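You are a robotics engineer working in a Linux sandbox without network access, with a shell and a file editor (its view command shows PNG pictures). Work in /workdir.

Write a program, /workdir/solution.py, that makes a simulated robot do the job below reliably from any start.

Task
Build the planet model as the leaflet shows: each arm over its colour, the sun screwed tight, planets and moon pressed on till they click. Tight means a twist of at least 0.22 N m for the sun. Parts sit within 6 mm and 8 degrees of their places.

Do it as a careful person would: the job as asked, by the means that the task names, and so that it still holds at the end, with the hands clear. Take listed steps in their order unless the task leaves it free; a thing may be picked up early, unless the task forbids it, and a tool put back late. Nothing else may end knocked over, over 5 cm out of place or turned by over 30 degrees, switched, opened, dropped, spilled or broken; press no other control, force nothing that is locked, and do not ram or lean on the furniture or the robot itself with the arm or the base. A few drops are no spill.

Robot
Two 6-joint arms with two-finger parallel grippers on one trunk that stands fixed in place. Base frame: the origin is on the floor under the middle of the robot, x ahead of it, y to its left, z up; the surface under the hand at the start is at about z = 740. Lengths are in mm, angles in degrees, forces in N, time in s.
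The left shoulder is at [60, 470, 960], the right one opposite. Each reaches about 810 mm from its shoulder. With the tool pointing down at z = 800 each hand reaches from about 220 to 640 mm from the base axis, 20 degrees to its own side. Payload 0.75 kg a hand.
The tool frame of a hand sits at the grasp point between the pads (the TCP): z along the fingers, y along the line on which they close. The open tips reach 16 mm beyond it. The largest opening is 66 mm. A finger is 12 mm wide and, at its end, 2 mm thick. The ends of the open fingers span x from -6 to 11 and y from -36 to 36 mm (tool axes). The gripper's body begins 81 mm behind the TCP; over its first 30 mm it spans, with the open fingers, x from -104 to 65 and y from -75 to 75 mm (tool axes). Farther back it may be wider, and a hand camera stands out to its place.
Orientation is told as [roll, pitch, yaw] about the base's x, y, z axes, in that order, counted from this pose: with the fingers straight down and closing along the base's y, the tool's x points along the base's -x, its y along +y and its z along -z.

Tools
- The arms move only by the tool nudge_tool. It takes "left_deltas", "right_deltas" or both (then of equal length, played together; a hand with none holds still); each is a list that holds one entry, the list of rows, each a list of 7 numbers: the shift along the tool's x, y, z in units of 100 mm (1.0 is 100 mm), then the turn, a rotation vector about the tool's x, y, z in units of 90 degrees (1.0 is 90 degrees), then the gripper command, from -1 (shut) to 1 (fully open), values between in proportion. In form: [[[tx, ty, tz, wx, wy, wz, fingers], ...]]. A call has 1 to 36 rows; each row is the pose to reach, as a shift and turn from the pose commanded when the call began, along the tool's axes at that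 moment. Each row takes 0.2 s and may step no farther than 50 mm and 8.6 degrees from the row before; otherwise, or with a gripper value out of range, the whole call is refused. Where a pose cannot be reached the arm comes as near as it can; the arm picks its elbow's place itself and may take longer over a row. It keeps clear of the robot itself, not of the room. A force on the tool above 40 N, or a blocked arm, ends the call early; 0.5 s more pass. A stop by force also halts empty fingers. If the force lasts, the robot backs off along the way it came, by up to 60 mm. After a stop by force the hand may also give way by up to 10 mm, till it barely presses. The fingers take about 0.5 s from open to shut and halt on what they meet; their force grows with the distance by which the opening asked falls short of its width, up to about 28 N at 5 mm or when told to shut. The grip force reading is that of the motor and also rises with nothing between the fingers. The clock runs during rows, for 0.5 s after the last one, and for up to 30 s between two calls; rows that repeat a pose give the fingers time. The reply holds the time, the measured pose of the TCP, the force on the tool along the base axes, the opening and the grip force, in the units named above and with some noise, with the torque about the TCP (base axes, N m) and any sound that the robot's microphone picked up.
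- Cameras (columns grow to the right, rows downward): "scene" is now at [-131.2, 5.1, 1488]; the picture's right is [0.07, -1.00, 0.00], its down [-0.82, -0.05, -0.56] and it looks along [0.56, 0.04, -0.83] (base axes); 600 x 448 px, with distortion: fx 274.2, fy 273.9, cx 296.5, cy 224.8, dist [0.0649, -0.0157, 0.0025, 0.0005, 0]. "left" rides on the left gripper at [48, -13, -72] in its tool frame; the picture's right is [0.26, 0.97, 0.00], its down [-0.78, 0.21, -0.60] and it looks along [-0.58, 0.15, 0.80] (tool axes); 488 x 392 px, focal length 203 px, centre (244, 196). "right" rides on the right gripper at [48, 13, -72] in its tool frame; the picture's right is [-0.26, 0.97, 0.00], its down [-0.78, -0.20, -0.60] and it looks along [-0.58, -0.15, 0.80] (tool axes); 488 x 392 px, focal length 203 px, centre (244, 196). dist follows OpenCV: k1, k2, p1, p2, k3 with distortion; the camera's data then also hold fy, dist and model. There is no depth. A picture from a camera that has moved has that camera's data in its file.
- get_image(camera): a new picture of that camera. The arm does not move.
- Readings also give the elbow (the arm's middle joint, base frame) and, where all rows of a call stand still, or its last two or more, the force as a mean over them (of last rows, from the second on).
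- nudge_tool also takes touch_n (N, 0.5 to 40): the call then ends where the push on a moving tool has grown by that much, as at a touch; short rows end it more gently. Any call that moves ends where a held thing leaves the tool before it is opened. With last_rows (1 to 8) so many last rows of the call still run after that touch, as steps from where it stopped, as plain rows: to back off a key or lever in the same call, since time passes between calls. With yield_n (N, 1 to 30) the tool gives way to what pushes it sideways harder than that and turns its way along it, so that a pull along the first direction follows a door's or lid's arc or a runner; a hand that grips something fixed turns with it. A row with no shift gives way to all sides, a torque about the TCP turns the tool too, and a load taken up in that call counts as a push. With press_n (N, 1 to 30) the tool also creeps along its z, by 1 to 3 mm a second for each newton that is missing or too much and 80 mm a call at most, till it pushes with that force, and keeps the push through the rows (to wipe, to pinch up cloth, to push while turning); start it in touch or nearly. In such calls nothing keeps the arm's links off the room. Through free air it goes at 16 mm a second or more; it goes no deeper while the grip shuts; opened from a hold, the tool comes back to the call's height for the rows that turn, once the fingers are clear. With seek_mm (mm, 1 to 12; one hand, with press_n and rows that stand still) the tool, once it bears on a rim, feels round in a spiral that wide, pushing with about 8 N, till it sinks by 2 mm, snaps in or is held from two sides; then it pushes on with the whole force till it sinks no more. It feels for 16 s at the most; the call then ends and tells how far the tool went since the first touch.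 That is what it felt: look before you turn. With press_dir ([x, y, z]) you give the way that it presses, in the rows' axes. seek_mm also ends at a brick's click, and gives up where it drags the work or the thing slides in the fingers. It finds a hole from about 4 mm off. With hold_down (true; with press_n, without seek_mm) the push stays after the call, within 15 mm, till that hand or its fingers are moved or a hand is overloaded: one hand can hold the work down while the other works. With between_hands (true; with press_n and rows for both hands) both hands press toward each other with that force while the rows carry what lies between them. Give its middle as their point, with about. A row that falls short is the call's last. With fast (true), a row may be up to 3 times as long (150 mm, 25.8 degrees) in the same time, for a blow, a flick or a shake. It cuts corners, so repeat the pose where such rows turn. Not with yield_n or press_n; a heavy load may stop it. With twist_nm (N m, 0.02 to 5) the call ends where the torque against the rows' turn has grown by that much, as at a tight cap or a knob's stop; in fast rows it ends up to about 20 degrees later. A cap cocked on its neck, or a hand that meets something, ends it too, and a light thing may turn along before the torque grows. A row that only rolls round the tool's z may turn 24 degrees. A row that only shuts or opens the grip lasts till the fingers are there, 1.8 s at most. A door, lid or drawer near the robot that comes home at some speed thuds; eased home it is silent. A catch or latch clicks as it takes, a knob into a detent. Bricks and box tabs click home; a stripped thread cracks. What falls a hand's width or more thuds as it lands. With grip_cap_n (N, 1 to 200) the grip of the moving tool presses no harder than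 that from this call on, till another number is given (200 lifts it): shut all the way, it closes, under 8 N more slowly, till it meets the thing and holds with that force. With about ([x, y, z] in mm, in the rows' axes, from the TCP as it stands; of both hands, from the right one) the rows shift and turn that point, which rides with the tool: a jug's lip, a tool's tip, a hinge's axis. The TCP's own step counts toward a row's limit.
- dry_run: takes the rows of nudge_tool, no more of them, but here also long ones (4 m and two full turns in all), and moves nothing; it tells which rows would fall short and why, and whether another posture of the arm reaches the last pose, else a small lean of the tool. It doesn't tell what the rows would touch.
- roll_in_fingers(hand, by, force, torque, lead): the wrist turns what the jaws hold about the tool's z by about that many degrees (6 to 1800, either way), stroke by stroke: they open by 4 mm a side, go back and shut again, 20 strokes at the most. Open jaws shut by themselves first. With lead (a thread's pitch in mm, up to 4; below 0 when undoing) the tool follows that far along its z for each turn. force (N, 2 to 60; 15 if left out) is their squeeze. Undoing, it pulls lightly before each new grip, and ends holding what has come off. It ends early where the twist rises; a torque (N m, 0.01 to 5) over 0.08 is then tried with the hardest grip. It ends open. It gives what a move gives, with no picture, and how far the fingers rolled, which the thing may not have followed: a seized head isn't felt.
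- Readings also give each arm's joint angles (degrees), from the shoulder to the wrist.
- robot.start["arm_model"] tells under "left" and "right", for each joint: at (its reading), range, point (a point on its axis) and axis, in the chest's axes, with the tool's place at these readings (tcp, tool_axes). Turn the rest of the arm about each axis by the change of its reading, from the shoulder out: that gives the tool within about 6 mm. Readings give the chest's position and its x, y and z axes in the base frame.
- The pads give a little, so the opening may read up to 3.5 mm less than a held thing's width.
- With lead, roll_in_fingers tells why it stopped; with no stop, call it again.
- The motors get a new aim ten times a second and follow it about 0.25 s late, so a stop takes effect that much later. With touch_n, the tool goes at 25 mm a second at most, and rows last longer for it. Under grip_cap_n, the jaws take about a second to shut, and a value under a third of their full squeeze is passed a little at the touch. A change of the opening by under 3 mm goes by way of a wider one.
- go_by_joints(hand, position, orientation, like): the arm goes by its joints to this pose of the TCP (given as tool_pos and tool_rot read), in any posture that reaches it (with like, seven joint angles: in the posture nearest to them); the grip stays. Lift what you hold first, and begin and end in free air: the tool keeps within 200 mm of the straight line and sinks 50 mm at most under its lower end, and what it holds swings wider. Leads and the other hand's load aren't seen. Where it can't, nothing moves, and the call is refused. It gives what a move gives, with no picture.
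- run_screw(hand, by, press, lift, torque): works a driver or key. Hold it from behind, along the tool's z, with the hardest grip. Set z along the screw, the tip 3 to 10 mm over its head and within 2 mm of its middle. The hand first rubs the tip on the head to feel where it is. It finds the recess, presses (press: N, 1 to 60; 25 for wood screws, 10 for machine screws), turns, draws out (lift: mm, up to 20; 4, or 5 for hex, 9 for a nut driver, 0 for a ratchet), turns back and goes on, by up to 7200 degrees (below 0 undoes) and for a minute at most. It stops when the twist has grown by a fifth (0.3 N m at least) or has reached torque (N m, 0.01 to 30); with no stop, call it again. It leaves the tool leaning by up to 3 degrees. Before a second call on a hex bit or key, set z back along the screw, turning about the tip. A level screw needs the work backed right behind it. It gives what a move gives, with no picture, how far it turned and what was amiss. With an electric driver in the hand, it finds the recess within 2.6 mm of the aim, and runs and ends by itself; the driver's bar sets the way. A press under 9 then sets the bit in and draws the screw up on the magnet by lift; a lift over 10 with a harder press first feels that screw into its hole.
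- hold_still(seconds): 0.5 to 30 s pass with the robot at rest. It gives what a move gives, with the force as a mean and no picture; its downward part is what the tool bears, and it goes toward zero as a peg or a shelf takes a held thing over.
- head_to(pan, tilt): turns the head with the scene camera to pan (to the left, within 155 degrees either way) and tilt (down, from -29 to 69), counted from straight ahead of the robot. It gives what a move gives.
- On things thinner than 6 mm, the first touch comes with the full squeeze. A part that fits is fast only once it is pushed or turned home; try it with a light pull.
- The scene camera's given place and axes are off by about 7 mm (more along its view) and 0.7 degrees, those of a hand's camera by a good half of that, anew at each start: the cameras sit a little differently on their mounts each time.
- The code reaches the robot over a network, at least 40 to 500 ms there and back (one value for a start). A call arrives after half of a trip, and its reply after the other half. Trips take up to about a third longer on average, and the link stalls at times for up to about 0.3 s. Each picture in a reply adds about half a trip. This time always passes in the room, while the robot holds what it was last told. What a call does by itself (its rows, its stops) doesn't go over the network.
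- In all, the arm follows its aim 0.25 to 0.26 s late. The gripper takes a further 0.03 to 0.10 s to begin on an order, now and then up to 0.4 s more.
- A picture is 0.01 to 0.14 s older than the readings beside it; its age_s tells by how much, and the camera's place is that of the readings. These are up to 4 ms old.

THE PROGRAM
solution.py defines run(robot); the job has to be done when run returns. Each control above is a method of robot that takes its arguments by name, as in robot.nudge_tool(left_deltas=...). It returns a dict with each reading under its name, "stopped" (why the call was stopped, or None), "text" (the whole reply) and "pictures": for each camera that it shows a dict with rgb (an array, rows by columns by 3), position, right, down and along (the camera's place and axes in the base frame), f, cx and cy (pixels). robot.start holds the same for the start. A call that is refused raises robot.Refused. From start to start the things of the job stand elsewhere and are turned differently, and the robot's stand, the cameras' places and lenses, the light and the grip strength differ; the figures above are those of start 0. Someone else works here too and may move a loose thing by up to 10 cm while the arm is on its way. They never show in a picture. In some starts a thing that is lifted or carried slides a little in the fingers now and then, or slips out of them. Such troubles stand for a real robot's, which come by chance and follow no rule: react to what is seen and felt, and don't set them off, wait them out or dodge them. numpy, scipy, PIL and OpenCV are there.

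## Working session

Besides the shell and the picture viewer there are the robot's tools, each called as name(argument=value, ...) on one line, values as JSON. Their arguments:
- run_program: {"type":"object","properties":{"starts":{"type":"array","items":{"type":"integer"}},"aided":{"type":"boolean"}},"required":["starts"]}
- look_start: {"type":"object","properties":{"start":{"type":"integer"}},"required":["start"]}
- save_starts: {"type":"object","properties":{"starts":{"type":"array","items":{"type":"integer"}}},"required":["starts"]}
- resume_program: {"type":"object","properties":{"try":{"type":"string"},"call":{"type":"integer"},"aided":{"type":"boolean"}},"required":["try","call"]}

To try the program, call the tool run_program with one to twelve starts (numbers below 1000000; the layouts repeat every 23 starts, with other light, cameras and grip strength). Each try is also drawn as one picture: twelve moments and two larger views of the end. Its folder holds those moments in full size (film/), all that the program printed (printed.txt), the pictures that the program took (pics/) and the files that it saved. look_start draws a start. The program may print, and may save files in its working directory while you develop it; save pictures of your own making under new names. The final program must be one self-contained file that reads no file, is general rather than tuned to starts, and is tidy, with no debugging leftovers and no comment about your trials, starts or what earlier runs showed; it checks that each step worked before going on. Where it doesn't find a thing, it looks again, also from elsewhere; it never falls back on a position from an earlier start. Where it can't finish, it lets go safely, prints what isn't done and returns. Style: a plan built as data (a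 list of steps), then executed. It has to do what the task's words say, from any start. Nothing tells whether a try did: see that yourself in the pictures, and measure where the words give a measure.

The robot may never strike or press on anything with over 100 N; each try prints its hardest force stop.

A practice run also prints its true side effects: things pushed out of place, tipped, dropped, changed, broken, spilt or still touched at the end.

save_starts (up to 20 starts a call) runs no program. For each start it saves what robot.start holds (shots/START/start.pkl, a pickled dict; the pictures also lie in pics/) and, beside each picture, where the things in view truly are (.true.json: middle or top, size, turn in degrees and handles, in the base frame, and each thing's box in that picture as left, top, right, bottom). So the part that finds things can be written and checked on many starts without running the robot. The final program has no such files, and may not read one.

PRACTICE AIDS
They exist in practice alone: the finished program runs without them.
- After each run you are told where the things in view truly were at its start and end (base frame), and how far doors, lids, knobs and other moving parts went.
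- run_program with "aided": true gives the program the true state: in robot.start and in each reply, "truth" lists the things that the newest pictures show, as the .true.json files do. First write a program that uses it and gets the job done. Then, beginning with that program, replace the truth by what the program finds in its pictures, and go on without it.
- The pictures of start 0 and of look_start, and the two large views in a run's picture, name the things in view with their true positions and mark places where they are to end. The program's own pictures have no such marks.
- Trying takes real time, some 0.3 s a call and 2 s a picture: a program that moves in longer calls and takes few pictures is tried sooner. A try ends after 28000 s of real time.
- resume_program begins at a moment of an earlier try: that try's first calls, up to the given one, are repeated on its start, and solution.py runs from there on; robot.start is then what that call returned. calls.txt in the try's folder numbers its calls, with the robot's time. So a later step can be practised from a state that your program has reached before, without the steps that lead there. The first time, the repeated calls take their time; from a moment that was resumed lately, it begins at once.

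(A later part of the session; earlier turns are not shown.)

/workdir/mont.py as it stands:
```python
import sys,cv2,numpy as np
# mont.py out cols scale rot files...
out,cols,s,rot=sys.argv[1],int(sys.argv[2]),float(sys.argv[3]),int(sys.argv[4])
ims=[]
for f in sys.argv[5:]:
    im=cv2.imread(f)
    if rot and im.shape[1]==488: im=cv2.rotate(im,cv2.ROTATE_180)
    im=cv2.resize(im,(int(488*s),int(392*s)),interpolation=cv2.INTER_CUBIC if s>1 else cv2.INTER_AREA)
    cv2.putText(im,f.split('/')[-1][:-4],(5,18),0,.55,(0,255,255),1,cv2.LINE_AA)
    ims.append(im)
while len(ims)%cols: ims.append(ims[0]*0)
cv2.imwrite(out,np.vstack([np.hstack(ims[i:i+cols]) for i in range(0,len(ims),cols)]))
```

View /workdir/v/a.png

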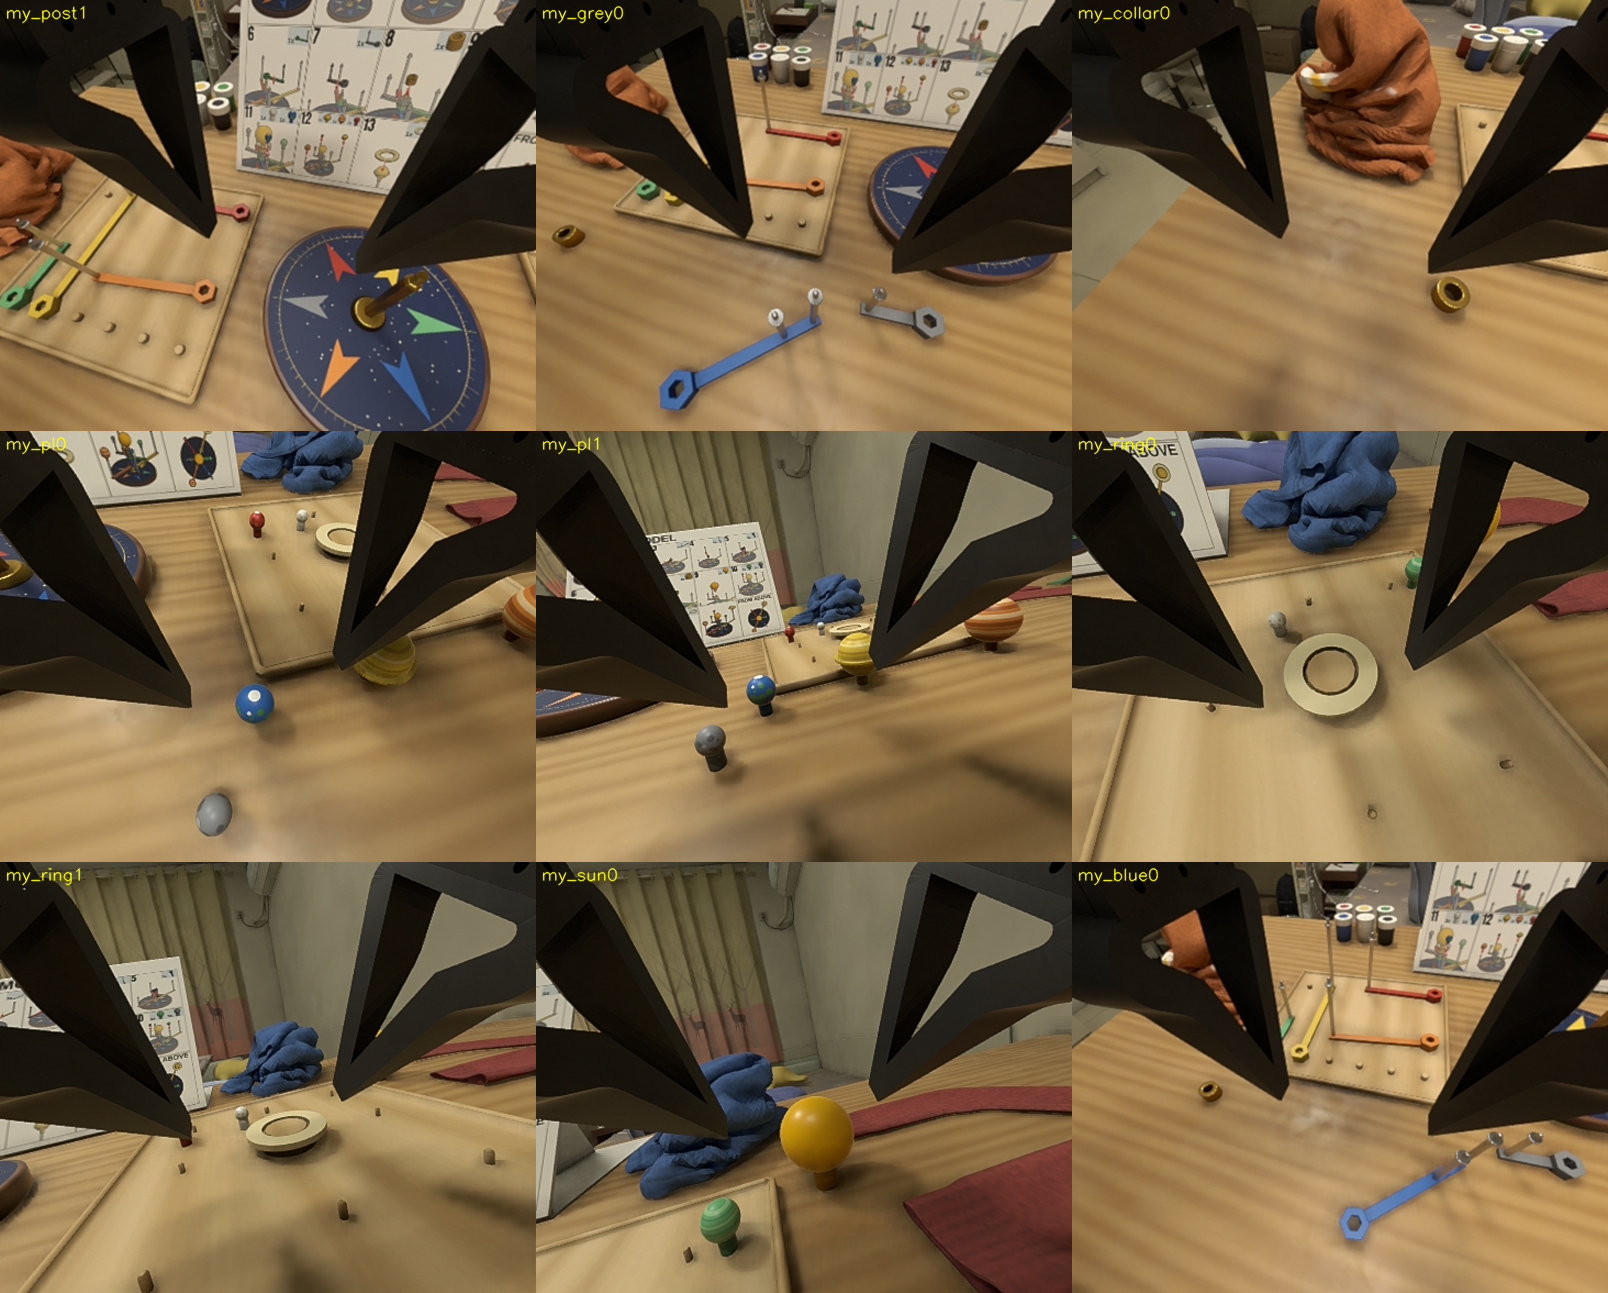

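```bash
cd /workdir; cat > dev/kin.py <<'E'
import numpy as np, cv2, pickle, time
from scipy.spatial.transform import Rotation as Rot
R0=np.diag([-1.,1,-1])
def rpy(r,p,y): return Rot.from_euler('xyz',[r,p,y],degrees=True).as_matrix()@R0
def rx(a): c,s=np.cos(a),np.sin(a); return np.array([[1,0,0],[0,c,-s],[0,s,c]])
def ry(a): c,s=np.cos(a),np.sin(a); return np.array([[c,0,s],[0,1,0],[-s,0,c]])
def rz(a): c,s=np.cos(a),np.sin(a); return np.array([[c,-s,0],[s,c,0],[0,0,1]])
UP=np.hypot(300,60);BEND=np.arctan2(60,300);FORE=300.;HAND=199.7
SH={'left':np.array([60,470,960.]),'right':np.array([60,-470,960.])}
# own joint convention: heading, shoulder pitch, elbow, forearm roll, wrist pitch, tool roll (all right-handed)
def fk(side,q,full=False):
    A=rz(q[0]);B=A@ry(q[1]);e=SH[side]+B@[60,0,300.]
    C=B@ry(q[2]);w=e+C[:,2]*FORE
    D=C@rz(q[3]);E=D@ry(q[4]);R=E@rz(q[5]);p=w+R[:,2]*HAND
    if full: return p,R,np.array([SH[side],SH[side],e,w,w,w]),np.array([A[:,2],B[:,1],C[:,1],D[:,2],E[:,1],R[:,2]])
    return p,R
def ik(side,p,R):
    w=p-R[:,2]*HAND-SH[side];h=np.hypot(w[0],w[1]);d=np.linalg.norm(w)
    c=(d*d-UP*UP-FORE*FORE)/(2*UP*FORE)
    if abs(c)>1: return None
    b=np.arccos(c);q0=np.arctan2(w[1],w[0])
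    q1=np.arctan2(h,w[2])-np.arctan2(FORE*np.sin(b),UP+FORE*np.cos(b))-BEND;q2=b+BEND
    M=(rz(q0)@ry(q1+q2)).T@R
    return np.array([q0,q1,q2,np.arctan2(M[1,2],M[0,2]),np.arccos(np.clip(M[2,2],-1,1)),np.arctan2(M[2,1],-M[2,0])])
def jac(side,q):
    p,R,P,A=fk(side,q,True)
    return np.vstack([np.cross(A,p-P).T/1000,A.T])
E
python3 - <<'E'
import sys;sys.path.insert(0,'dev')
from kin import *
np.set_printoptions(precision=2,suppress=True,linewidth=150)
for s in (0,1,2,5):
  st=pickle.load(open(f'shots/{s}/start.pkl','rb'))
  for n in('left','right'):
    m=st['arm_model'][n];P=np.array(m['point'])
    print(np.linalg.norm(P[3]-P[1]),np.linalg.norm(P[5]-P[3]),np.linalg.norm(np.array(m['tcp'])-P[5]),P[1],st['chest position'])
    print(np.degrees(ik(n,np.array(st[n+'_tool_pos']),rpy(*st[n+'_tool_rot']))),m['at'])
    c=st['pictures'][n];R=rpy(*st[n+'_tool_rot'])
    print('   cam',R.T@(c['position']-st[n+'_tool_pos']),(R.T@np.array([c['right'],c['down'],c['along']]).T).T.round(3).tolist(),c['f'],c['cx'],c['cy'])
L=pickle.load(open('runs/004_start0/log.pkl','rb'))
for l in L[1:]:
    r=l['last'];n=l['cam']
    print(np.degrees(ik(n,np.array(r[n+'_tool_pos']),rpy(*r[n+'_tool_rot']))),r[n+'_joint angles'])
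for s in range(23):
  st=pickle.load(open(f'shots/{s}/start.pkl','rb'));P=st['pictures']
  print(s,P['left']['f'],P['right']['f'],P['scene']['f'],P['scene']['position'],st['head pan, tilt'],st['left_tool_pos'],st['right_tool_pos'])
E
```

```text
305.83413805525373 299.9611474841367 199.72083016050178 [ 60. 470.   0.] [0.0, -0.0, 960.1]
[-50.69  10.6   84.73   0.06  85.53 -50.69] [50.69, 10.65, 0.0, 84.68, -0.04, 85.51, 50.61]
   cam [ 47.92 -12.53 -71.24] [[0.255, 0.967, 0.0], [-0.777, 0.205, -0.596], [-0.576, 0.152, 0.803]] 203.0 244.0 196.0
305.89365799244683 299.9815494326276 199.71126658253408 [  60. -470.    0.] [0.0, -0.0, 960.1]
[42.11 13.92 85.68 -0.03 80.96 42.11] [42.11, 14.05, 0.0, 85.52, -0.01, 81.06, 42.04]
   cam [ 47.11  12.59 -73.36] [[-0.256, 0.967, 0.001], [-0.777, -0.205, -0.595], [-0.575, -0.153, 0.804]] 203.0 244.0 196.0
305.80531388450396 300.046846342367 199.7202293209178 [ 60. 470.   0.] [-0.0, 0.2, 960.0]
[-53.22  23.46  70.01  -0.04  87.31 -53.12] [53.23, 23.55, 0.0, 69.91, 0.06, 87.37, 53.08]
   cam [ 48.1  -13.44 -71.23] [[0.257, 0.967, -0.002], [-0.776, 0.204, -0.597], [-0.577, 0.155, 0.802]] 203.0 244.0 196.0
305.82933149062075 299.99281658066417 199.814639103345 [  60. -470.    0.] [-0.0, 0.2, 960.0]
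[40.63  7.77 89.6   0.16 83.29 40.51] [40.65, 7.92, 0.0, 89.39, 0.15, 83.39, 40.5]
   cam [ 48.25  11.4  -73.66] [[-0.256, 0.967, -0.001], [-0.776, -0.206, -0.597], [-0.577, -0.152, 0.803]] 203.0 244.0 196.0
305.83260127069514 299.95556337564403 199.71064067795686 [ 60. 470.   0.] [0.1, -0.1, 959.9]
[-50.35   8.46  75.23   0.01  96.95 -50.25] [50.33, 8.49, 0.0, 75.2, 0.01, 96.92, 50.22]
   cam [ 48.37 -13.36 -70.98] [[0.257, 0.967, -0.0], [-0.774, 0.205, -0.599], [-0.579, 0.154, 0.801]] 203.0 244.0 196.0
305.80335184559374 299.9848829524582 199.81361314985523 [  60. -470.    0.] [0.1, -0.1, 959.9]
[59.68  8.32 76.16 -0.05 96.18 59.57] [59.65, 8.42, 0.0, 76.05, 0.03, 96.22, 59.53]
   cam [ 49.27  10.91 -73.76] [[-0.257, 0.966, -0.002], [-0.775, -0.207, -0.597], [-0.577, -0.151, 0.802]] 203.0 244.0 196.0
305.8076846647252 299.9706819007484 199.81571509768696 [ 60. 470.   0.] [0.0, 0.0, 960.0]
[-60.81  19.75  59.49   0.03 101.43 -60.7 ] [60.79, 19.92, 0.0, 59.22, 0.02, 101.59, 60.64]
   cam [ 47.55 -13.04 -71.19] [[0.256, 0.967, 0.0], [-0.775, 0.206, -0.597], [-0.577, 0.153, 0.802]] 203.0 244.0 196.0
305.8138159076532 299.98929980917654 199.71534743228924 [  60. -470.    0.] [0.0, 0.0, 960.0]
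[42.68 15.57 80.15 -0.03 84.99 42.58] [42.67, 15.64, 0.0, 80.07, -0.03, 85.01, 42.54]
   cam [ 46.52  11.84 -73.7 ] [[-0.256, 0.967, 0.0], [-0.775, -0.205, -0.598], [-0.578, -0.153, 0.802]] 203.0 244.0 196.0
[-40.41  35.91  65.93  37.36  48.42 -58.58] [40.4, 36.0, 0.0, 65.9, -37.3, 48.4, 58.5]
[-47.57  62.55  16.96  33.4   70.68 -50.06] [47.6, 63.0, 0.0, 16.2, -33.3, 71.0, 49.9]
[-39.77  41.18  72.81  44.65  39.6  -67.99] [39.8, 41.2, 0.0, 72.7, -44.5, 39.6, 67.8]
[-44.43  49.52  52.61  39.94  50.04 -63.06] [44.4, 49.6, 0.0, 52.5, -39.9, 50.1, 63.0]
[-37.92  58.82  14.48  -0.2  107.43 -37.88] [37.9, 59.4, 0.0, 13.4, 0.2, 107.9, 37.8]
[-38.06  56.35  25.99  -0.18  99.68 -37.97] [38.0, 56.7, 0.0, 25.5, 0.2, 100.0, 37.9]
[-54.35  23.49  94.02  51.08  47.34 -85.6 ] [54.3, 23.5, 0.0, 94.0, -51.1, 47.3, 85.5]
[-44.58  20.15  97.33   0.07  61.46 -44.61] [44.6, 20.3, 0.0, 97.1, -0.1, 61.6, 44.6]
[-38.1    4.73 117.17  -0.08  58.68 -38.06] [38.1, 4.8, 0.0, 117.0, 0.1, 58.7, 38.0]
[ 10.94   5.76 130.63  -1.55  42.91  11.87] [-10.9, 5.9, 0.0, 130.4, 1.5, 43.1, -11.8]
[47.86 35.15 89.38 -0.25 55.55 48.1 ] [47.8, 35.2, 0.0, 89.3, -0.3, 55.6, 48.1]
[ 70.97  26.83 120.47 -67.2   40.98 126.99] [71.0, 26.9, 0.0, 120.4, -67.1, 41.0, 126.9]
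[26.86 37.83 82.73  0.16 58.81 26.48] [26.9, 37.9, 0.0, 82.6, 0.2, 58.8, 26.4]
[ 43.64  26.68 121.21 -93.77  28.96 129.41] [43.6, 26.8, 0.0, 121.1, -93.8, 28.9, 129.4]
[  11.27   24.85  117.32 -128.27    9.71  137.12] [11.3, 24.9, 0.0, 117.2, -128.1, 9.7, 137.0]
0 203.0 203.0 274.2 [-131.2    5.1 1488. ] [3.8, 55.7] [319.8, 153.0, 1016.3] [374.8, -185.6, 987.0]
1 203.0 203.0 285.0 [-131.6   -0.7 1487.4] [-0.6, 56.2] [342.0, 92.5, 993.5] [359.6, -212.2, 1011.0]
2 203.0 203.0 226.3 [-118.2   -6.4 1506.6] [-4.1, 42.8] [314.9, 162.5, 1081.2] [261.6, -125.6, 1077.3]
3 203.0 203.0 255.4 [-134.    13.4 1478.5] [10.3, 59.4] [331.0, 125.4, 991.5] [331.1, -126.4, 1011.7]
4 203.0 203.0 285.2 [-118.6    9.8 1506.6] [6.3, 42.8] [324.6, 143.1, 1058.6] [276.9, -85.1, 1055.4]
5 203.0 203.0 279.7 [-128.6    0.3 1490.9] [0.2, 53.6] [279.7, 77.0, 1078.4] [379.4, -175.6, 1003.3]
6 203.0 203.0 254.7 [-123.6  -10.5 1498.5] [-7.1, 48.2] [262.8, 123.4, 1073.9] [332.1, -121.7, 1026.1]
7 203.0 203.0 280.8 [-125.8    3.3 1494.5] [2.3, 50.9] [341.1, 94.9, 1019.5] [377.7, -179.7, 998.4]
8 203.0 203.0 263.3 [-116.7    2.  1509.2] [1.2, 41.2] [344.4, 81.9, 1022.9] [355.5, -219.7, 1054.2]
9 203.0 203.0 221.9 [-126.8    0.6 1493.2] [0.5, 51.9] [328.3, 133.4, 1010.6] [339.0, -102.4, 977.9]
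10 203.0 203.0 261.3 [-127.2  -16.5 1494.8] [-11.7, 50.8] [281.3, 70.2, 1085.1] [354.6, -222.0, 1003.6]
11 203.0 203.0 230.9 [-130.7   11.9 1489.4] [8.9, 54.6] [336.8, 109.1, 1050.5] [379.8, -174.2, 985.3]
12 203.0 203.0 259.3 [-125.4   -4.9 1495.2] [-3.4, 50.5] [284.5, 56.3, 1071.8] [307.9, -174.6, 1057.0]
13 203.0 203.0 225.1 [-133.4    7.6 1485.9] [5.9, 57.3] [334.3, 116.2, 1011.3] [355.7, -220.8, 1064.5]
14 203.0 203.0 263.6 [-134.    -2.4 1483.8] [-1.8, 58.5] [333.0, 121.8, 1051.8] [318.9, -153.3, 1038.4]
15 203.0 203.0 271.7 [-135.3   -1.1 1483.5] [-0.9, 59.2] [275.3, 92.1, 1060.1] [396.9, -258.3, 991.5]
16 203.0 203.0 229.0 [-124.9    4.9 1496. ] [3.4, 49.9] [263.4, 121.9, 1074.4] [280.3, -76.4, 1065.3]
17 203.0 203.0 244.0 [-135.5   14.1 1484.7] [11.1, 58.3] [261.4, 126.7, 1083.0] [265.2, -117.9, 1068.9]
18 203.0 203.0 255.6 [-125.     1.2 1495.5] [0.8, 50.3] [328.4, 133.0, 1040.7] [267.6, -111.9, 1082.8]
19 203.0 203.0 256.5 [-122.    -0.4 1499.8] [-0.3, 47.3] [280.0, 76.4, 1064.8] [377.4, -239.8, 1047.4]
20 203.0 203.0 259.8 [-123.2  -11.9 1499.3] [-8.1, 47.7] [338.5, 103.7, 992.4] [369.0, -197.0, 1028.3]
21 203.0 203.0 246.7 [-130.5    6.  1489. ] [4.4, 55.0] [286.0, 47.9, 1049.6] [360.3, -212.7, 1004.4]
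22 203.0 203.0 269.7 [-121.1  -13.  1502.9] [-8.6, 45.3] [336.8, 110.3, 1052.2] [404.7, -252.6, 1011.4]
```

```bash
cd /workdir; cat > dev/base1.py <<'E'
LOG=[]
def save(): pickle.dump(LOG,open('log.pkl','wb'))
class H:
    def __init__(s,robot,name):
        s.robot=robot;s.n=name;s.r=robot.start
        s.p,s.R=s.meas();s.g=1.0
    def meas(s):
        return np.array(s.r[s.n+'_tool_pos']),rpy(*s.r[s.n+'_tool_rot'])
    def path(s,poses,quiet=False,**kw):
        rows=[[float(x) for x in [*(s.R.T@(p-s.p)/100),*(Rot.from_matrix(s.R.T@R).as_rotvec(degrees=True)/90),s.g]] for p,R in poses]
        s.r=s.robot.nudge_tool(**{s.n+'_deltas':[rows]},**kw)
        s.p,s.R=poses[-1]
        mp,mR=s.meas()
        LOG.append(dict(kind='move',side=s.n,p=s.p,R=s.R,r=s.r,kw=kw))
        extra=[x for x in s.r['text'].split('\n') if not x.startswith(('left_','right_','chest','head','clock','left joints','right joints'))]
        if not quiet or extra: print(s.n,'t',s.r['clock'],'cmd',s.p.round(1),'err',(mp-s.p).round(1),'rot',Rot.from_matrix(mR@s.R.T).as_rotvec(degrees=True).round(1),'F',s.r[s.n+'_ft_force'],'w',s.r[s.n+'_gripper_width'],extra)
        return s.r
    def go(s,p=None,R=None,g=None,step=40,ang=8,hold=0,**kw):
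        p=s.p if p is None else np.array(p,float);R=s.R if R is None else R
        if g is not None:s.g=g
        d=p-s.p;w=Rot.from_matrix(s.R.T@R).as_rotvec()
        n=max(1,int(np.ceil(max(np.linalg.norm(d)/step,np.degrees(np.linalg.norm(w))/ang))))
        poses=[(s.p+d*k/n,s.R@Rot.from_rotvec(w*k/n).as_matrix()) for k in range(1,n+1)]
        return s.path(poses+[poses[-1]]*hold,**kw)
    def goq(s,q,hold=0,**kw):
        q0=ik(s.n,s.p,s.R);q=np.array(q)
        for n in range(1,200):
            poses=[(s.p,s.R)]+[fk(s.n,q0+(q-q0)*k/n) for k in range(1,n+1)]
            if all(np.linalg.norm(a[0]-b[0])<45 and Rot.from_matrix(a[1].T@b[1]).magnitude()<np.radians(8.2) for a,b in zip(poses,poses[1:])):break
        poses=poses[1:]+[poses[-1]]*hold
        for i in range(0,len(poses),20): r=s.path(poses[i:i+20],**kw)
        return r
    def pic(s,tag='',cam=None):
        cam=cam or s.n
        r=s.robot.get_image(camera=cam)
        LOG.append(dict(kind='pic',tag=tag,side=cam,pic=r['pictures'][cam],truth=r.get('truth'),r=s.r,p=s.p,R=s.R))
        if tag: cv2.imwrite(f'my_{tag}.png',r['pictures'][cam]['rgb'][...,::-1])
        return r['pictures'][cam]
def truth(robot): return {t['name']:t for t in (robot.start['truth']['things'] if isinstance(robot.start['truth'],dict) else robot.start['truth'])}
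E
cat dev/kin.py dev/base1.py > solution.py; cat >> solution.py <<'E'
def run(robot):
    T=truth(robot);D=np.array(T['star dial']['centre']);D[2]=756
    hs={n:H(robot,n) for n in('left','right')}
    rng=np.random.default_rng(1)
    home={n:ik(n,np.array([330,sg*400,1000.]),rpy(0,0,0)) for n,sg in(('left',1),('right',-1))}
    for n in hs: hs[n].goq(home[n])
    hs['left'].pic('scene','scene')
    for n,h in hs.items():
        az=np.arctan2(*(D-SH[n])[1::-1]);qs=[]
        while len(qs)<26:
            tilt=rng.choice([0,0,rng.uniform(0,40)]);roll=rng.uniform(-130,130)
            R=rz(az)@ry(-np.radians(tilt))@rx(np.radians(rng.normal()*tilt/3))@R0@rz(np.radians(roll))
            look=R@np.array([-.25,0,1]);z=rng.uniform(915,960)
            p=D+look*(z-D[2])/look[2]+np.r_[rng.normal(size=2)*25,0]
            q=ik(n,p,R)
            if q is None or q[2]<np.radians(32) or q[4]>np.radians(120) or abs(q[5])>2.8: continue
            qs.append(q)
        qs.sort(key=lambda q:q[5])
        for i,q in enumerate(qs):
            h.goq(q,quiet=True);h.pic(f'{n}{i}')
        q=ik(n,D+[-90,70*np.sign(SH[n][1]),170],rz(az)@R0)
        h.goq(q);h.pic()
        for j in range(6):
            for sg in(1,-1):
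                dq=np.zeros(6);dq[j]=sg*np.radians(3 if j<3 else 8)
                h.goq(q+dq,quiet=True);h.goq(q,quiet=True);h.pic(f'{n}_h{j}{sg}')
        for j in range(6):
            for a in [.2,.4,.6,.8,1,1.2,1.4,1.6,1.8,2,1.6,1.2,.8,.4,0,-.4,-.8,-1.2,-1.6,0]:
                dq=np.zeros(6);dq[j]=np.radians(a)
                h.path([fk(n,q+dq)],quiet=True);LOG[-1]['tag']=('fr',j,a)
        h.goq(home[n])
    save()
E
```

```text
(no output)
```

run_program(starts=[3], aided=true)

```text
start 3: the program ran to its end; ended at 349 s after 425 calls; force stops 0; side effects: none; picture: runs/005_start3/film.png
truly, at the start (base frame, mm): star dial middle [450.0, 23.0, 802.0], turned 69.0 degrees; yellow arm middle [513.0, 370.0, 799.0], turned 0.0 degrees; orange arm middle [323.0, 332.0, 785.0], turned -56.0 degrees; red arm middle [486.0, 330.0, 791.0], turned 0.0 degrees; blue arm middle [531.0, 198.0, 786.0], turned -174.0 degrees; green arm middle [376.0, 517.0, 772.0], turned 83.0 degrees; grey arm middle [694.0, 310.0, 768.0], turned 52.0 degrees; planet ring middle [520.0, -250.0, 757.0], turned -90.0 degrees; brass collar middle [678.0, 193.0, 747.0], turned 102.0 degrees; yellow planet middle [340.0, -218.0, 761.0], turned -80.0 degrees; orange planet middle [642.0, 5.0, 758.0], turned -61.0 degrees; red planet middle [612.0, -186.0, 758.0], turned -111.0 degrees; blue planet middle [607.0, -234.0, 760.0], turned 74.0 degrees; white moon middle [581.0, -292.0, 756.0], turned -137.0 degrees; green planet middle [458.0, -232.0, 760.0], turned -93.0 degrees; grey planet middle [575.0, -392.0, 747.0], turned -34.0 degrees
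truly, at the end (base frame, mm): star dial middle [450.0, 23.0, 802.0], turned 69.0 degrees; yellow arm middle [513.0, 370.0, 799.0], turned 0.0 degrees; orange arm middle [323.0, 332.0, 785.0], turned -56.0 degrees; red arm middle [486.0, 330.0, 791.0], turned 0.0 degrees; blue arm middle [531.0, 198.0, 786.0], turned -174.0 degrees; green arm middle [376.0, 517.0, 772.0], turned 83.0 degrees; grey arm middle [694.0, 310.0, 768.0], turned 52.0 degrees; planet ring middle [520.0, -250.0, 757.0], turned -90.0 degrees; brass collar middle [678.0, 193.0, 747.0], turned 102.0 degrees; yellow planet middle [340.0, -218.0, 761.0], turned -80.0 degrees; orange planet middle [642.0, 5.0, 758.0], turned -61.0 degrees; red planet middle [612.0, -186.0, 758.0], turned -111.0 degrees; blue planet middle [607.0, -234.0, 760.0], turned 74.0 degrees; white moon middle [581.0, -292.0, 756.0], turned -137.0 degrees; green planet middle [458.0, -232.0, 760.0], turned -93.0 degrees; grey planet middle [575.0, -392.0, 747.0], turned -34.0 degrees
left t 2.2 cmd [ 330.  400. 1000.] err [ 2.2 -2.1 -2.4] rot [-0.3  1.1 -0.2] F [3.9, -1.0, 1.5] w 66.1 []
right t 4.2 cmd [ 330. -400. 1000.] err [ 1.9  1.7 -3.8] rot [0.1 1.1 0.2] F [4.1, 1.7, 1.3] w 65.8 []
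left t 48.4 cmd [360.  93. 926.] err [0.7 0.9 3.6] rot [-0.6 -0.4 -0.1] F [-4.1, 4.9, -0.6] w 66.1 []
left t 174.5 cmd [ 330.  400. 1000.] err [ 1.2 -0.8 -3.4] rot [-0.8  0.4 -0.5] F [3.6, -1.9, 0.1] w 66.1 []
right t 222.1 cmd [360. -47. 926.] err [-0.2 -0.3  4.2] rot [ 0.4 -0.6 -0.2] F [-4.6, -5.0, -1.9] w 65.8 []
right t 348.7 cmd [ 330. -400. 1000.] err [-0.1  2.2 -3.2] rot [0.5 0.8 0.5] F [4.5, 1.4, 0.6] w 65.8 []
```

```bash
cd /workdir; cat > an1.py <<'E'
import sys;sys.path.insert(0,'dev')
from kin import *
np.set_printoptions(precision=2,suppress=True,linewidth=170)
L=pickle.load(open('runs/005_start3/log.pkl','rb'))
def meas(l): n=l['side'];r=l['r'];return np.array(r[n+'_tool_pos']),rpy(*r[n+'_tool_rot'])
for side in('left','right'):
  X=[];Y=[];S=[];prev=None
  for l in L:
    if l['kind']!='move' or l['side']!=side: continue
    qc=ik(side,l['p'],l['R']);qm=ik(side,*meas(l))
    W=np.r_[l['r'][side+'_ft_force'],l['r'][side+'_torque']]
    tau=jac(side,qm).T@W
    X.append(np.degrees(qc-qm));Y.append(tau)
    if 'tag' in l and side=='left' and l['tag'][1] in(0,1,2,4): print(l['tag'],np.degrees(qc-qm),tau)
  X=np.array(X);Y=np.array(Y)
  for j in range(6):
    k=np.polyfit(X[:,j],Y[:,j],1);print(side,j,'Nm/rad',k[0]*57.3,'off',k[1],'res',np.std(Y[:,j]-np.polyval(k,X[:,j])),'dev range',np.percentile(X[:,j],[2,50,98]))
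E
python3 an1.py
```

```text
('fr', 0, 0.2) [ 0.1  -0.02  0.07 -0.01  0.15 -0.1 ] [-0.64 -0.07 -0.31 -0.23 -0.23  0.01]
('fr', 0, 0.4) [ 0.19 -0.08  0.17 -0.01  0.11 -0.11] [-0.16 -0.02  0.05 -0.04  0.03 -0.03]
('fr', 0, 0.6) [ 0.11 -0.05  0.1  -0.    0.05 -0.09] [-0.18  0.23  0.39 -0.09  0.1  -0.02]
('fr', 0, 0.8) [ 0.17 -0.09  0.14 -0.    0.04 -0.13] [-0.39  0.28  0.33 -0.14  0.07  0.01]
('fr', 0, 1) [ 0.19 -0.06  0.09 -0.    0.06 -0.11] [-0.02 -0.04 -0.13 -0.03 -0.1  -0.  ]
('fr', 0, 1.2) [ 0.12 -0.03  0.08 -0.    0.06 -0.18] [-0.   -0.34 -0.26 -0.   -0.07  0.01]
('fr', 0, 1.4) [ 0.19 -0.06  0.11 -0.    0.04 -0.11] [ 0.17 -0.5  -0.64  0.08 -0.28 -0.01]
('fr', 0, 1.6) [ 0.2  -0.09  0.15  0.   -0.06 -0.1 ] [-0.03 -0.05  0.35 -0.02  0.2  -0.01]
('fr', 0, 1.8) [ 0.19 -0.09  0.13  0.   -0.14 -0.11] [ 0.26  0.54  1.4   0.11  0.79 -0.03]
('fr', 0, 2) [ 0.18 -0.06  0.13  0.   -0.16 -0.12] [-0.34 -0.25  0.49 -0.1   0.47  0.03]
('fr', 0, 1.6) [-0.23 -0.08  0.15  0.   -0.17 -0.13] [-0.34 -0.19  0.13 -0.15  0.17 -0.01]
('fr', 0, 1.2) [-0.22 -0.11  0.2   0.   -0.19 -0.03] [0.27 0.94 1.37 0.13 0.54 0.03]
('fr', 0, 0.8) [-0.17 -0.09  0.17  0.   -0.18  0.03] [ 0.52 -0.08  0.29  0.2   0.25  0.03]
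('fr', 0, 0.4) [-0.21 -0.1   0.17  0.   -0.17 -0.02] [ 0.2  -0.02  0.18  0.11  0.12 -0.  ]
('fr', 0, 0) [-0.18 -0.11  0.18  0.   -0.17  0.01] [ 0.14  0.23  0.19  0.05 -0.01 -0.02]
('fr', 0, -0.4) [-0.21 -0.11  0.22  0.   -0.21 -0.02] [-0.03 -0.07  0.23 -0.01  0.18  0.  ]
('fr', 0, -0.8) [-0.23 -0.13  0.21  0.   -0.18 -0.04] [-0.22 -0.26 -0.14 -0.06 -0.    0.01]
('fr', 0, -1.2) [-0.28 -0.19  0.31  0.01 -0.32  0.02] [0.25 0.26 0.62 0.12 0.26 0.03]
('fr', 0, -1.6) [-0.38 -0.17  0.26  0.11 -0.18 -0.01] [ 0.54 -0.48 -1.21  0.3  -0.67  0.02]
('fr', 0, 0) [ 0.22 -0.12  0.19  0.11 -0.27 -0.11] [0.2  0.12 0.48 0.08 0.23 0.  ]
('fr', 1, 0.2) [ 0.16  0.09  0.21  0.11 -0.29 -0.17] [ 0.29  0.04  0.51  0.1   0.37 -0.03]
('fr', 1, 0.4) [ 0.13  0.28  0.08  0.11 -0.05 -0.2 ] [-0.22 -0.61 -0.87 -0.12 -0.33 -0.04]
('fr', 1, 0.6) [ 0.14  0.46  0.01  0.    0.03 -0.16] [-0.12  0.28  0.92 -0.08  0.51 -0.02]
('fr', 1, 0.8) [ 0.13  0.69 -0.04  0.    0.05 -0.18] [ 0.22 -0.75 -0.04  0.05  0.33 -0.04]
('fr', 1, 1) [ 0.12  0.84 -0.1   0.    0.27 -0.18] [ 0.34 -1.31 -1.04  0.12 -0.11 -0.  ]
('fr', 1, 1.2) [ 0.12  0.57 -0.16  0.03  0.09  0.1 ] [-0.22  0.94  1.95 -0.06  1.02  0.04]
('fr', 1, 1.4) [ 0.09  0.67 -0.08  0.04  0.01  0.08] [-0.42 -0.42  0.55 -0.17  0.66  0.01]
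('fr', 1, 1.6) [ 0.09  0.61 -0.09  0.16 -0.01  0.05] [-0.46  0.1   0.73 -0.15  0.52 -0.  ]
('fr', 1, 1.8) [ 0.07  0.64 -0.07  0.16  0.04  0.02] [-0.15 -0.28  0.36 -0.01  0.5   0.01]
('fr', 1, 2) [ 0.09  0.7  -0.1   0.06  0.1  -0.03] [ 0.34 -0.44 -0.26  0.08  0.11  0.01]
('fr', 1, 1.6) [ 0.09  0.32 -0.15  0.06  0.13 -0.03] [ 0.01  0.68  1.19 -0.06  0.52 -0.02]
('fr', 1, 1.2) [ 0.07 -0.11 -0.08  0.07 -0.11 -0.05] [-0.15  0.68  1.15 -0.02  0.49  0.01]
('fr', 1, 0.8) [ 0.1  -0.5  -0.07 -0.03 -0.13 -0.  ] [ 0.29  0.3  -0.03  0.06 -0.17  0.  ]
('fr', 1, 0.4) [ 0.09 -0.87 -0.12 -0.04  0.09 -0.  ] [-0.56  0.43  0.14 -0.24 -0.15  0.  ]
('fr', 1, 0) [ 0.1  -1.31 -0.02  0.07 -0.07 -0.02] [ 0.07 -0.08 -1.23  0.09 -0.83  0.03]
('fr', 1, -0.4) [ 0.09 -1.63 -0.12  0.06  0.05 -0.13] [ 0.37  0.02 -1.03  0.11 -0.81 -0.04]
('fr', 1, -0.8) [ 0.05 -1.58 -0.05  0.14 -0.07 -0.19] [-0.1   0.31 -0.93 -0.03 -0.81  0.01]
('fr', 1, -1.2) [ 0.05 -1.59 -0.06  0.12 -0.04 -0.18] [ 0.07  0.64 -0.62  0.06 -0.75  0.02]
('fr', 1, -1.6) [ 0.05 -1.5  -0.06  0.1  -0.03 -0.18] [ 0.18  0.64 -1.    0.09 -1.02 -0.  ]
('fr', 1, 0) [ 0.05  0.1  -0.05  0.1  -0.05 -0.28] [-0.02  0.55  1.18 -0.02  0.6   0.  ]
('fr', 2, 0.2) [ 0.04  0.09  0.17  0.1  -0.06 -0.29] [-0.6  -0.59 -0.63 -0.24 -0.13 -0.01]
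('fr', 2, 0.4) [ 0.03  0.08  0.01  0.11  0.11 -0.2 ] [ 0.21 -0.25 -0.94  0.07 -0.52 -0.02]
('fr', 2, 0.6) [ 0.03  0.09  0.16  0.11  0.16 -0.21] [-0.01 -0.49 -0.99 -0.02 -0.48 -0.  ]
('fr', 2, 0.8) [ 0.02  0.1   0.21  0.01  0.18 -0.28] [ 0.28 -0.29 -0.15  0.05 -0.05  0.01]
('fr', 2, 1) [ 0.03  0.12  0.11  0.03  0.17 -0.28] [ 0.11 -0.29 -0.83 -0.03 -0.44  0.01]
('fr', 2, 1.2) [ 0.01  0.12  0.01 -0.07  0.27 -0.28] [-0.06  0.12  0.12 -0.06 -0.06 -0.03]
('fr', 2, 1.4) [ 0.05  0.09 -0.1  -0.05  0.21 -0.24] [-0.17 -0.89 -1.2  -0.08 -0.43  0.02]
('fr', 2, 1.6) [ 0.01  0.11 -0.09 -0.05  0.18 -0.28] [ 0.44 -0.58 -1.13  0.2  -0.55 -0.  ]
('fr', 2, 1.8) [ 0.    0.1  -0.17 -0.04  0.37 -0.29] [ 0.06 -0.62 -1.05  0.04 -0.48 -0.01]
('fr', 2, 2) [ 0.02  0.11 -0.24 -0.04  0.52 -0.28] [-0.36 -0.72 -0.9  -0.12 -0.3  -0.01]
('fr', 2, 1.6) [ 0.03  0.07 -0.52 -0.02  0.14 -0.27] [0.45 0.87 1.64 0.17 0.77 0.01]
('fr', 2, 1.2) [ 0.06  0.06 -0.43 -0.13 -0.14 -0.22] [0.12 0.89 1.73 0.03 0.92 0.03]
('fr', 2, 0.8) [ 0.06  0.13 -0.83 -0.14  0.09  0.19] [0.18 0.96 1.32 0.11 0.63 0.01]
('fr', 2, 0.4) [ 0.02  0.06 -0.42 -0.06 -0.05  0.13] [-0.02  0.54  1.27  0.01  0.68  0.02]
('fr', 2, 0) [ 0.05  0.08 -0.58 -0.09  0.2   0.17] [ 0.09 -0.25 -0.44  0.08 -0.13  0.02]
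('fr', 2, -0.4) [ 0.05  0.09 -0.86 -0.1   0.27  0.17] [0.17 0.85 1.79 0.1  0.9  0.02]
('fr', 2, -0.8) [ 0.05  0.14 -0.84 -0.12  0.29  0.17] [-0.2  -0.1  -0.08 -0.04  0.09  0.01]
('fr', 2, -1.2) [ 0.02  0.09 -0.55 -0.14  0.05  0.15] [ 0.11  0.54  1.55  0.09  0.87 -0.01]
('fr', 2, -1.6) [ 0.08  0.03 -0.73 -0.05  0.2   0.19] [ 0.28  0.2   0.56  0.12  0.46 -0.02]
('fr', 2, 0) [ 0.04  0.09 -0.36  0.09  0.48  0.11] [ 0.01 -0.87 -1.43  0.02 -0.59 -0.  ]
('fr', 4, 0.2) [-0.02  0.12 -0.46  0.31  0.45 -0.2 ] [ 0.05 -0.27 -0.6  -0.01 -0.32  0.01]
('fr', 4, 0.4) [-0.03  0.06 -0.38  0.32  0.53 -0.21] [-0.12 -0.08 -0.11 -0.04 -0.13 -0.01]
('fr', 4, 0.6) [-0.03  0.11 -0.47  0.23  0.36 -0.19] [-0.13  0.24  0.58 -0.07  0.23  0.02]
('fr', 4, 0.8) [-0.04  0.13 -0.49  0.23  0.57 -0.2 ] [-0.37 -0.27 -0.3  -0.19 -0.15  0.02]
('fr', 4, 1) [-0.04  0.09 -0.43  0.24  0.65 -0.2 ] [-0.15 -0.34 -0.75 -0.08 -0.52  0.02]
('fr', 4, 1.2) [-0.02  0.04 -0.35  0.15  0.41 -0.16] [-0.4   0.12  0.12 -0.2  -0.05  0.  ]
('fr', 4, 1.4) [ 0.03  0.09 -0.43  0.05  0.64 -0.09] [-0.09  0.14  0.14 -0.09 -0.03  0.  ]
('fr', 4, 1.6) [ 0.03  0.05 -0.37  0.05  0.72 -0.09] [-0.39 -0.29 -0.84 -0.19 -0.53  0.02]
('fr', 4, 1.8) [ 0.01  0.05 -0.4  -0.03  0.54 -0.09] [ 0.22  0.29  0.39  0.05  0.08 -0.01]
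('fr', 4, 2) [ 0.02  0.07 -0.43 -0.03  0.66 -0.18] [ 0.31  0.35 -0.13  0.09 -0.36 -0.01]
('fr', 4, 1.6) [ 0.05  0.06 -0.42 -0.03  0.25 -0.05] [-0.11  0.49  1.15 -0.06  0.59 -0.01]
('fr', 4, 1.2) [ 0.07  0.03 -0.33  0.08 -0.2  -0.05] [-0.26  0.27  1.14 -0.04  0.8   0.05]
('fr', 4, 0.8) [ 0.04  0.11 -0.43  0.05  0.12 -0.07] [-0.28 -0.24 -0.19 -0.09  0.08 -0.  ]
('fr', 4, 0.4) [ 0.04  0.08 -0.38  0.05 -0.3  -0.08] [-0.06  0.04  0.98  0.01  0.79 -0.01]
('fr', 4, 0) [ 0.04  0.07 -0.36  0.12 -0.01 -0.1 ] [ 0.27 -0.16 -0.4   0.09 -0.15 -0.02]
('fr', 4, -0.4) [ 0.07  0.07 -0.35  0.   -0.22  0.07] [ 0.26 -0.05 -0.13  0.1  -0.    0.01]
('fr', 4, -0.8) [ 0.03  0.05 -0.32  0.07  0.17  0.01] [ 0.58 -0.5  -0.99  0.22 -0.45 -0.04]
('fr', 4, -1.2) [ 0.04  0.03 -0.3   0.07 -0.22 -0.09] [ 0.2   0.53  1.48  0.04  0.94 -0.  ]
('fr', 4, -1.6) [ 0.06  0.07 -0.38  0.04  0.02 -0.06] [ 0.35 -0.57 -0.58  0.14 -0.12 -0.01]
('fr', 4, 0) [ 0.06  0.06 -0.39  0.09  0.64 -0.07] [ 0.03  0.05  0.08  0.01 -0.07  0.01]
left 0 Nm/rad -9.9267888878798 off 0.02676125300805925 res 0.26127785062226394 dev range [-0.37  0.04  0.25]
left 1 Nm/rad 6.347115791407308 off 0.03621613588294411 res 0.49110495386633046 dev range [-1.8   0.07  0.85]
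left 2 Nm/rad -67.07869709743167 off -0.0650330869120917 res 0.918379570559728 dev range [-0.95 -0.16  0.86]
left 3 Nm/rad -4.269694878218761 off 0.013357288367837993 res 0.10971343612837466 dev range [-0.39  0.06  0.59]
left 4 Nm/rad 25.818283361767765 off 0.021661295299645923 res 0.6737096564656762 dev range [-0.71  0.11  0.72]
left 5 Nm/rad -0.5925381606241074 off -0.0006978674878834707 res 0.021795620798594713 dev range [-0.41 -0.1   0.51]
right 0 Nm/rad -14.53672537820668 off -0.019228687471839714 res 0.30718044550730184 dev range [-0.23 -0.    0.3 ]
right 1 Nm/rad -3.010555705567588 off 0.07610698422242985 res 0.585473876150718 dev range [-2.06 -0.34  0.82]
right 2 Nm/rad -78.21733849904005 off 0.3969243168544566 res 0.975579065693775 dev range [-0.68  0.2   0.82]
right 3 Nm/rad 0.5471746705378787 off -0.003930034245764172 res 0.11449684523595915 dev range [-0.65  0.01  0.41]
right 4 Nm/rad 12.326676140360664 off 0.17073056166390707 res 0.7083565540911442 dev range [-0.8  -0.14  0.4 ]
right 5 Nm/rad -0.6524683923255437 off 0.0005142381098147294 res 0.02219023689737737 dev range [-0.52 -0.12  0.61]
```

```bash
cd /workdir; python3 mont.py v/a.png 4 0.8 1 runs/005_start3/my_{left0,left5,left10,left15,left20,left25,right0,right8,right13,right20,right25,left_h01}.png
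```

```text
(no output)
```

View /workdir/v/a.png

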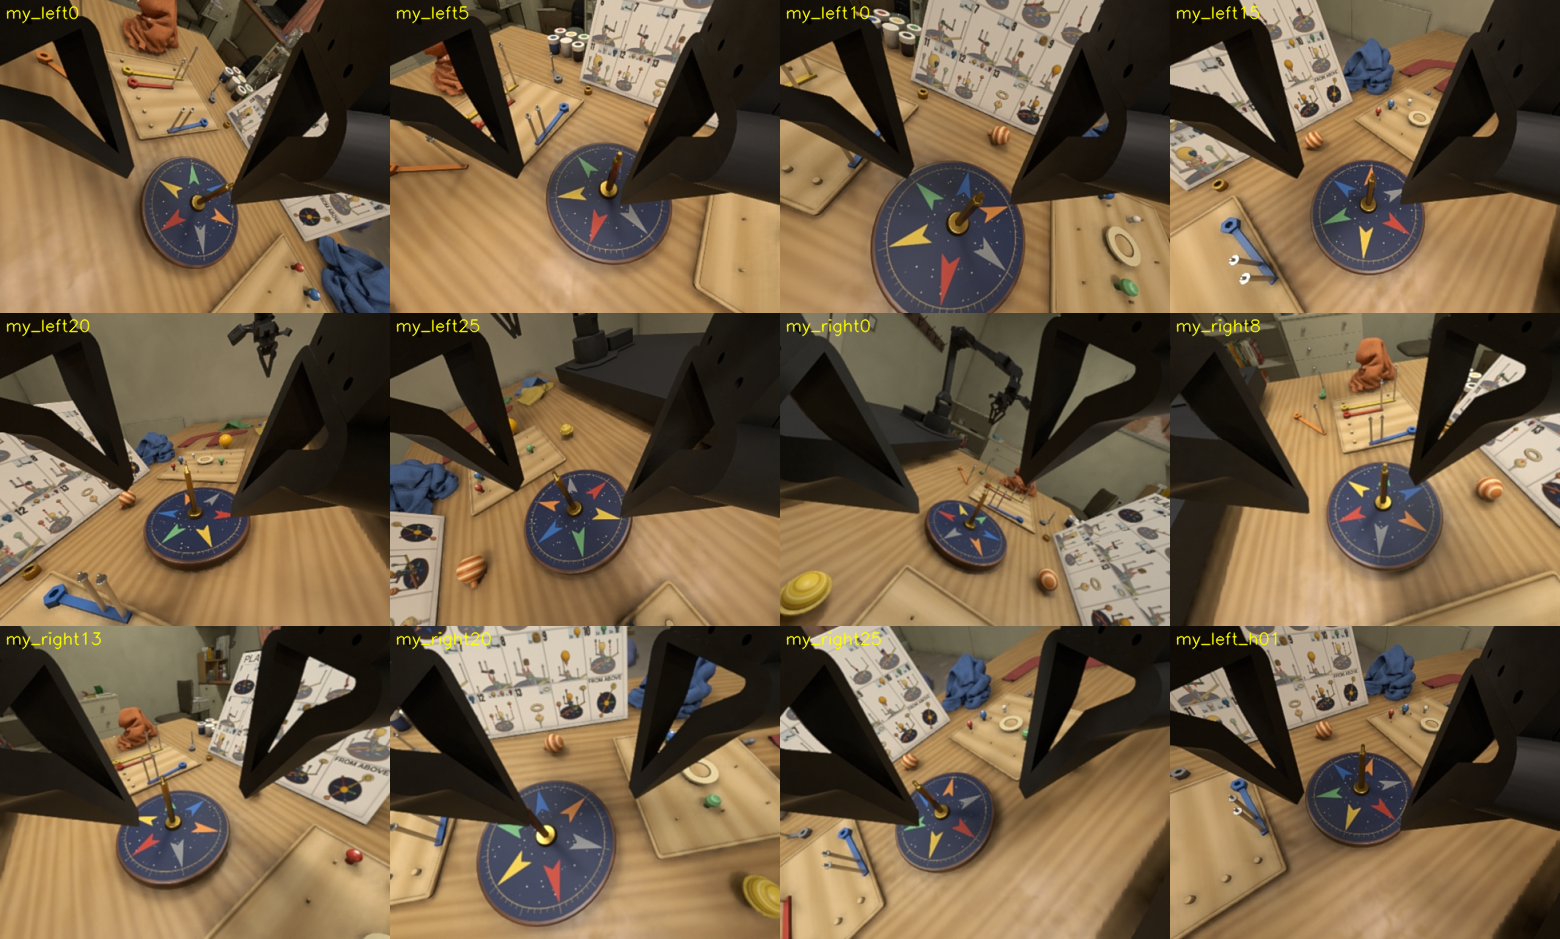

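```bash
cd /workdir; cat > an2.py <<'E'
import sys;sys.path.insert(0,'dev')
from kin import *
np.set_printoptions(precision=2,suppress=True,linewidth=170)
L=[l for l in pickle.load(open('runs/005_start3/log.pkl','rb')) if l['kind']=='pic']
l=[l for l in L if l['tag']=='left10'][0];c=l['pic']
Rc=np.array([c['right'],c['down'],c['along']]).T
def proj(P): X=(P-c['position'])@Rc;return X[...,:2]/X[...,2:]*c['f']+[c['cx'],c['cy']]
g=np.arange(-130,130,.3);X,Y=np.meshgrid(g,-g)
P=np.stack([X,Y,0*X],-1)@rz(np.radians(69)).T+[450,23,756]
uv=proj(P).astype('f4')
a=cv2.remap(c['rgb'],uv[...,0],uv[...,1],cv2.INTER_CUBIC)[...,::-1]
l=[l for l in L if l['tag']=='left20'][0];b=cv2.resize(cv2.rotate(l['pic']['rgb'],cv2.ROTATE_180)[165:335,170:330,::-1],None,fx=5.1,fy=5.1,interpolation=cv2.INTER_CUBIC)
cv2.imwrite('v/a.png',np.hstack([a,b[:a.shape[0]]]))
E
python3 an2.py
```

```text
(no output)
```

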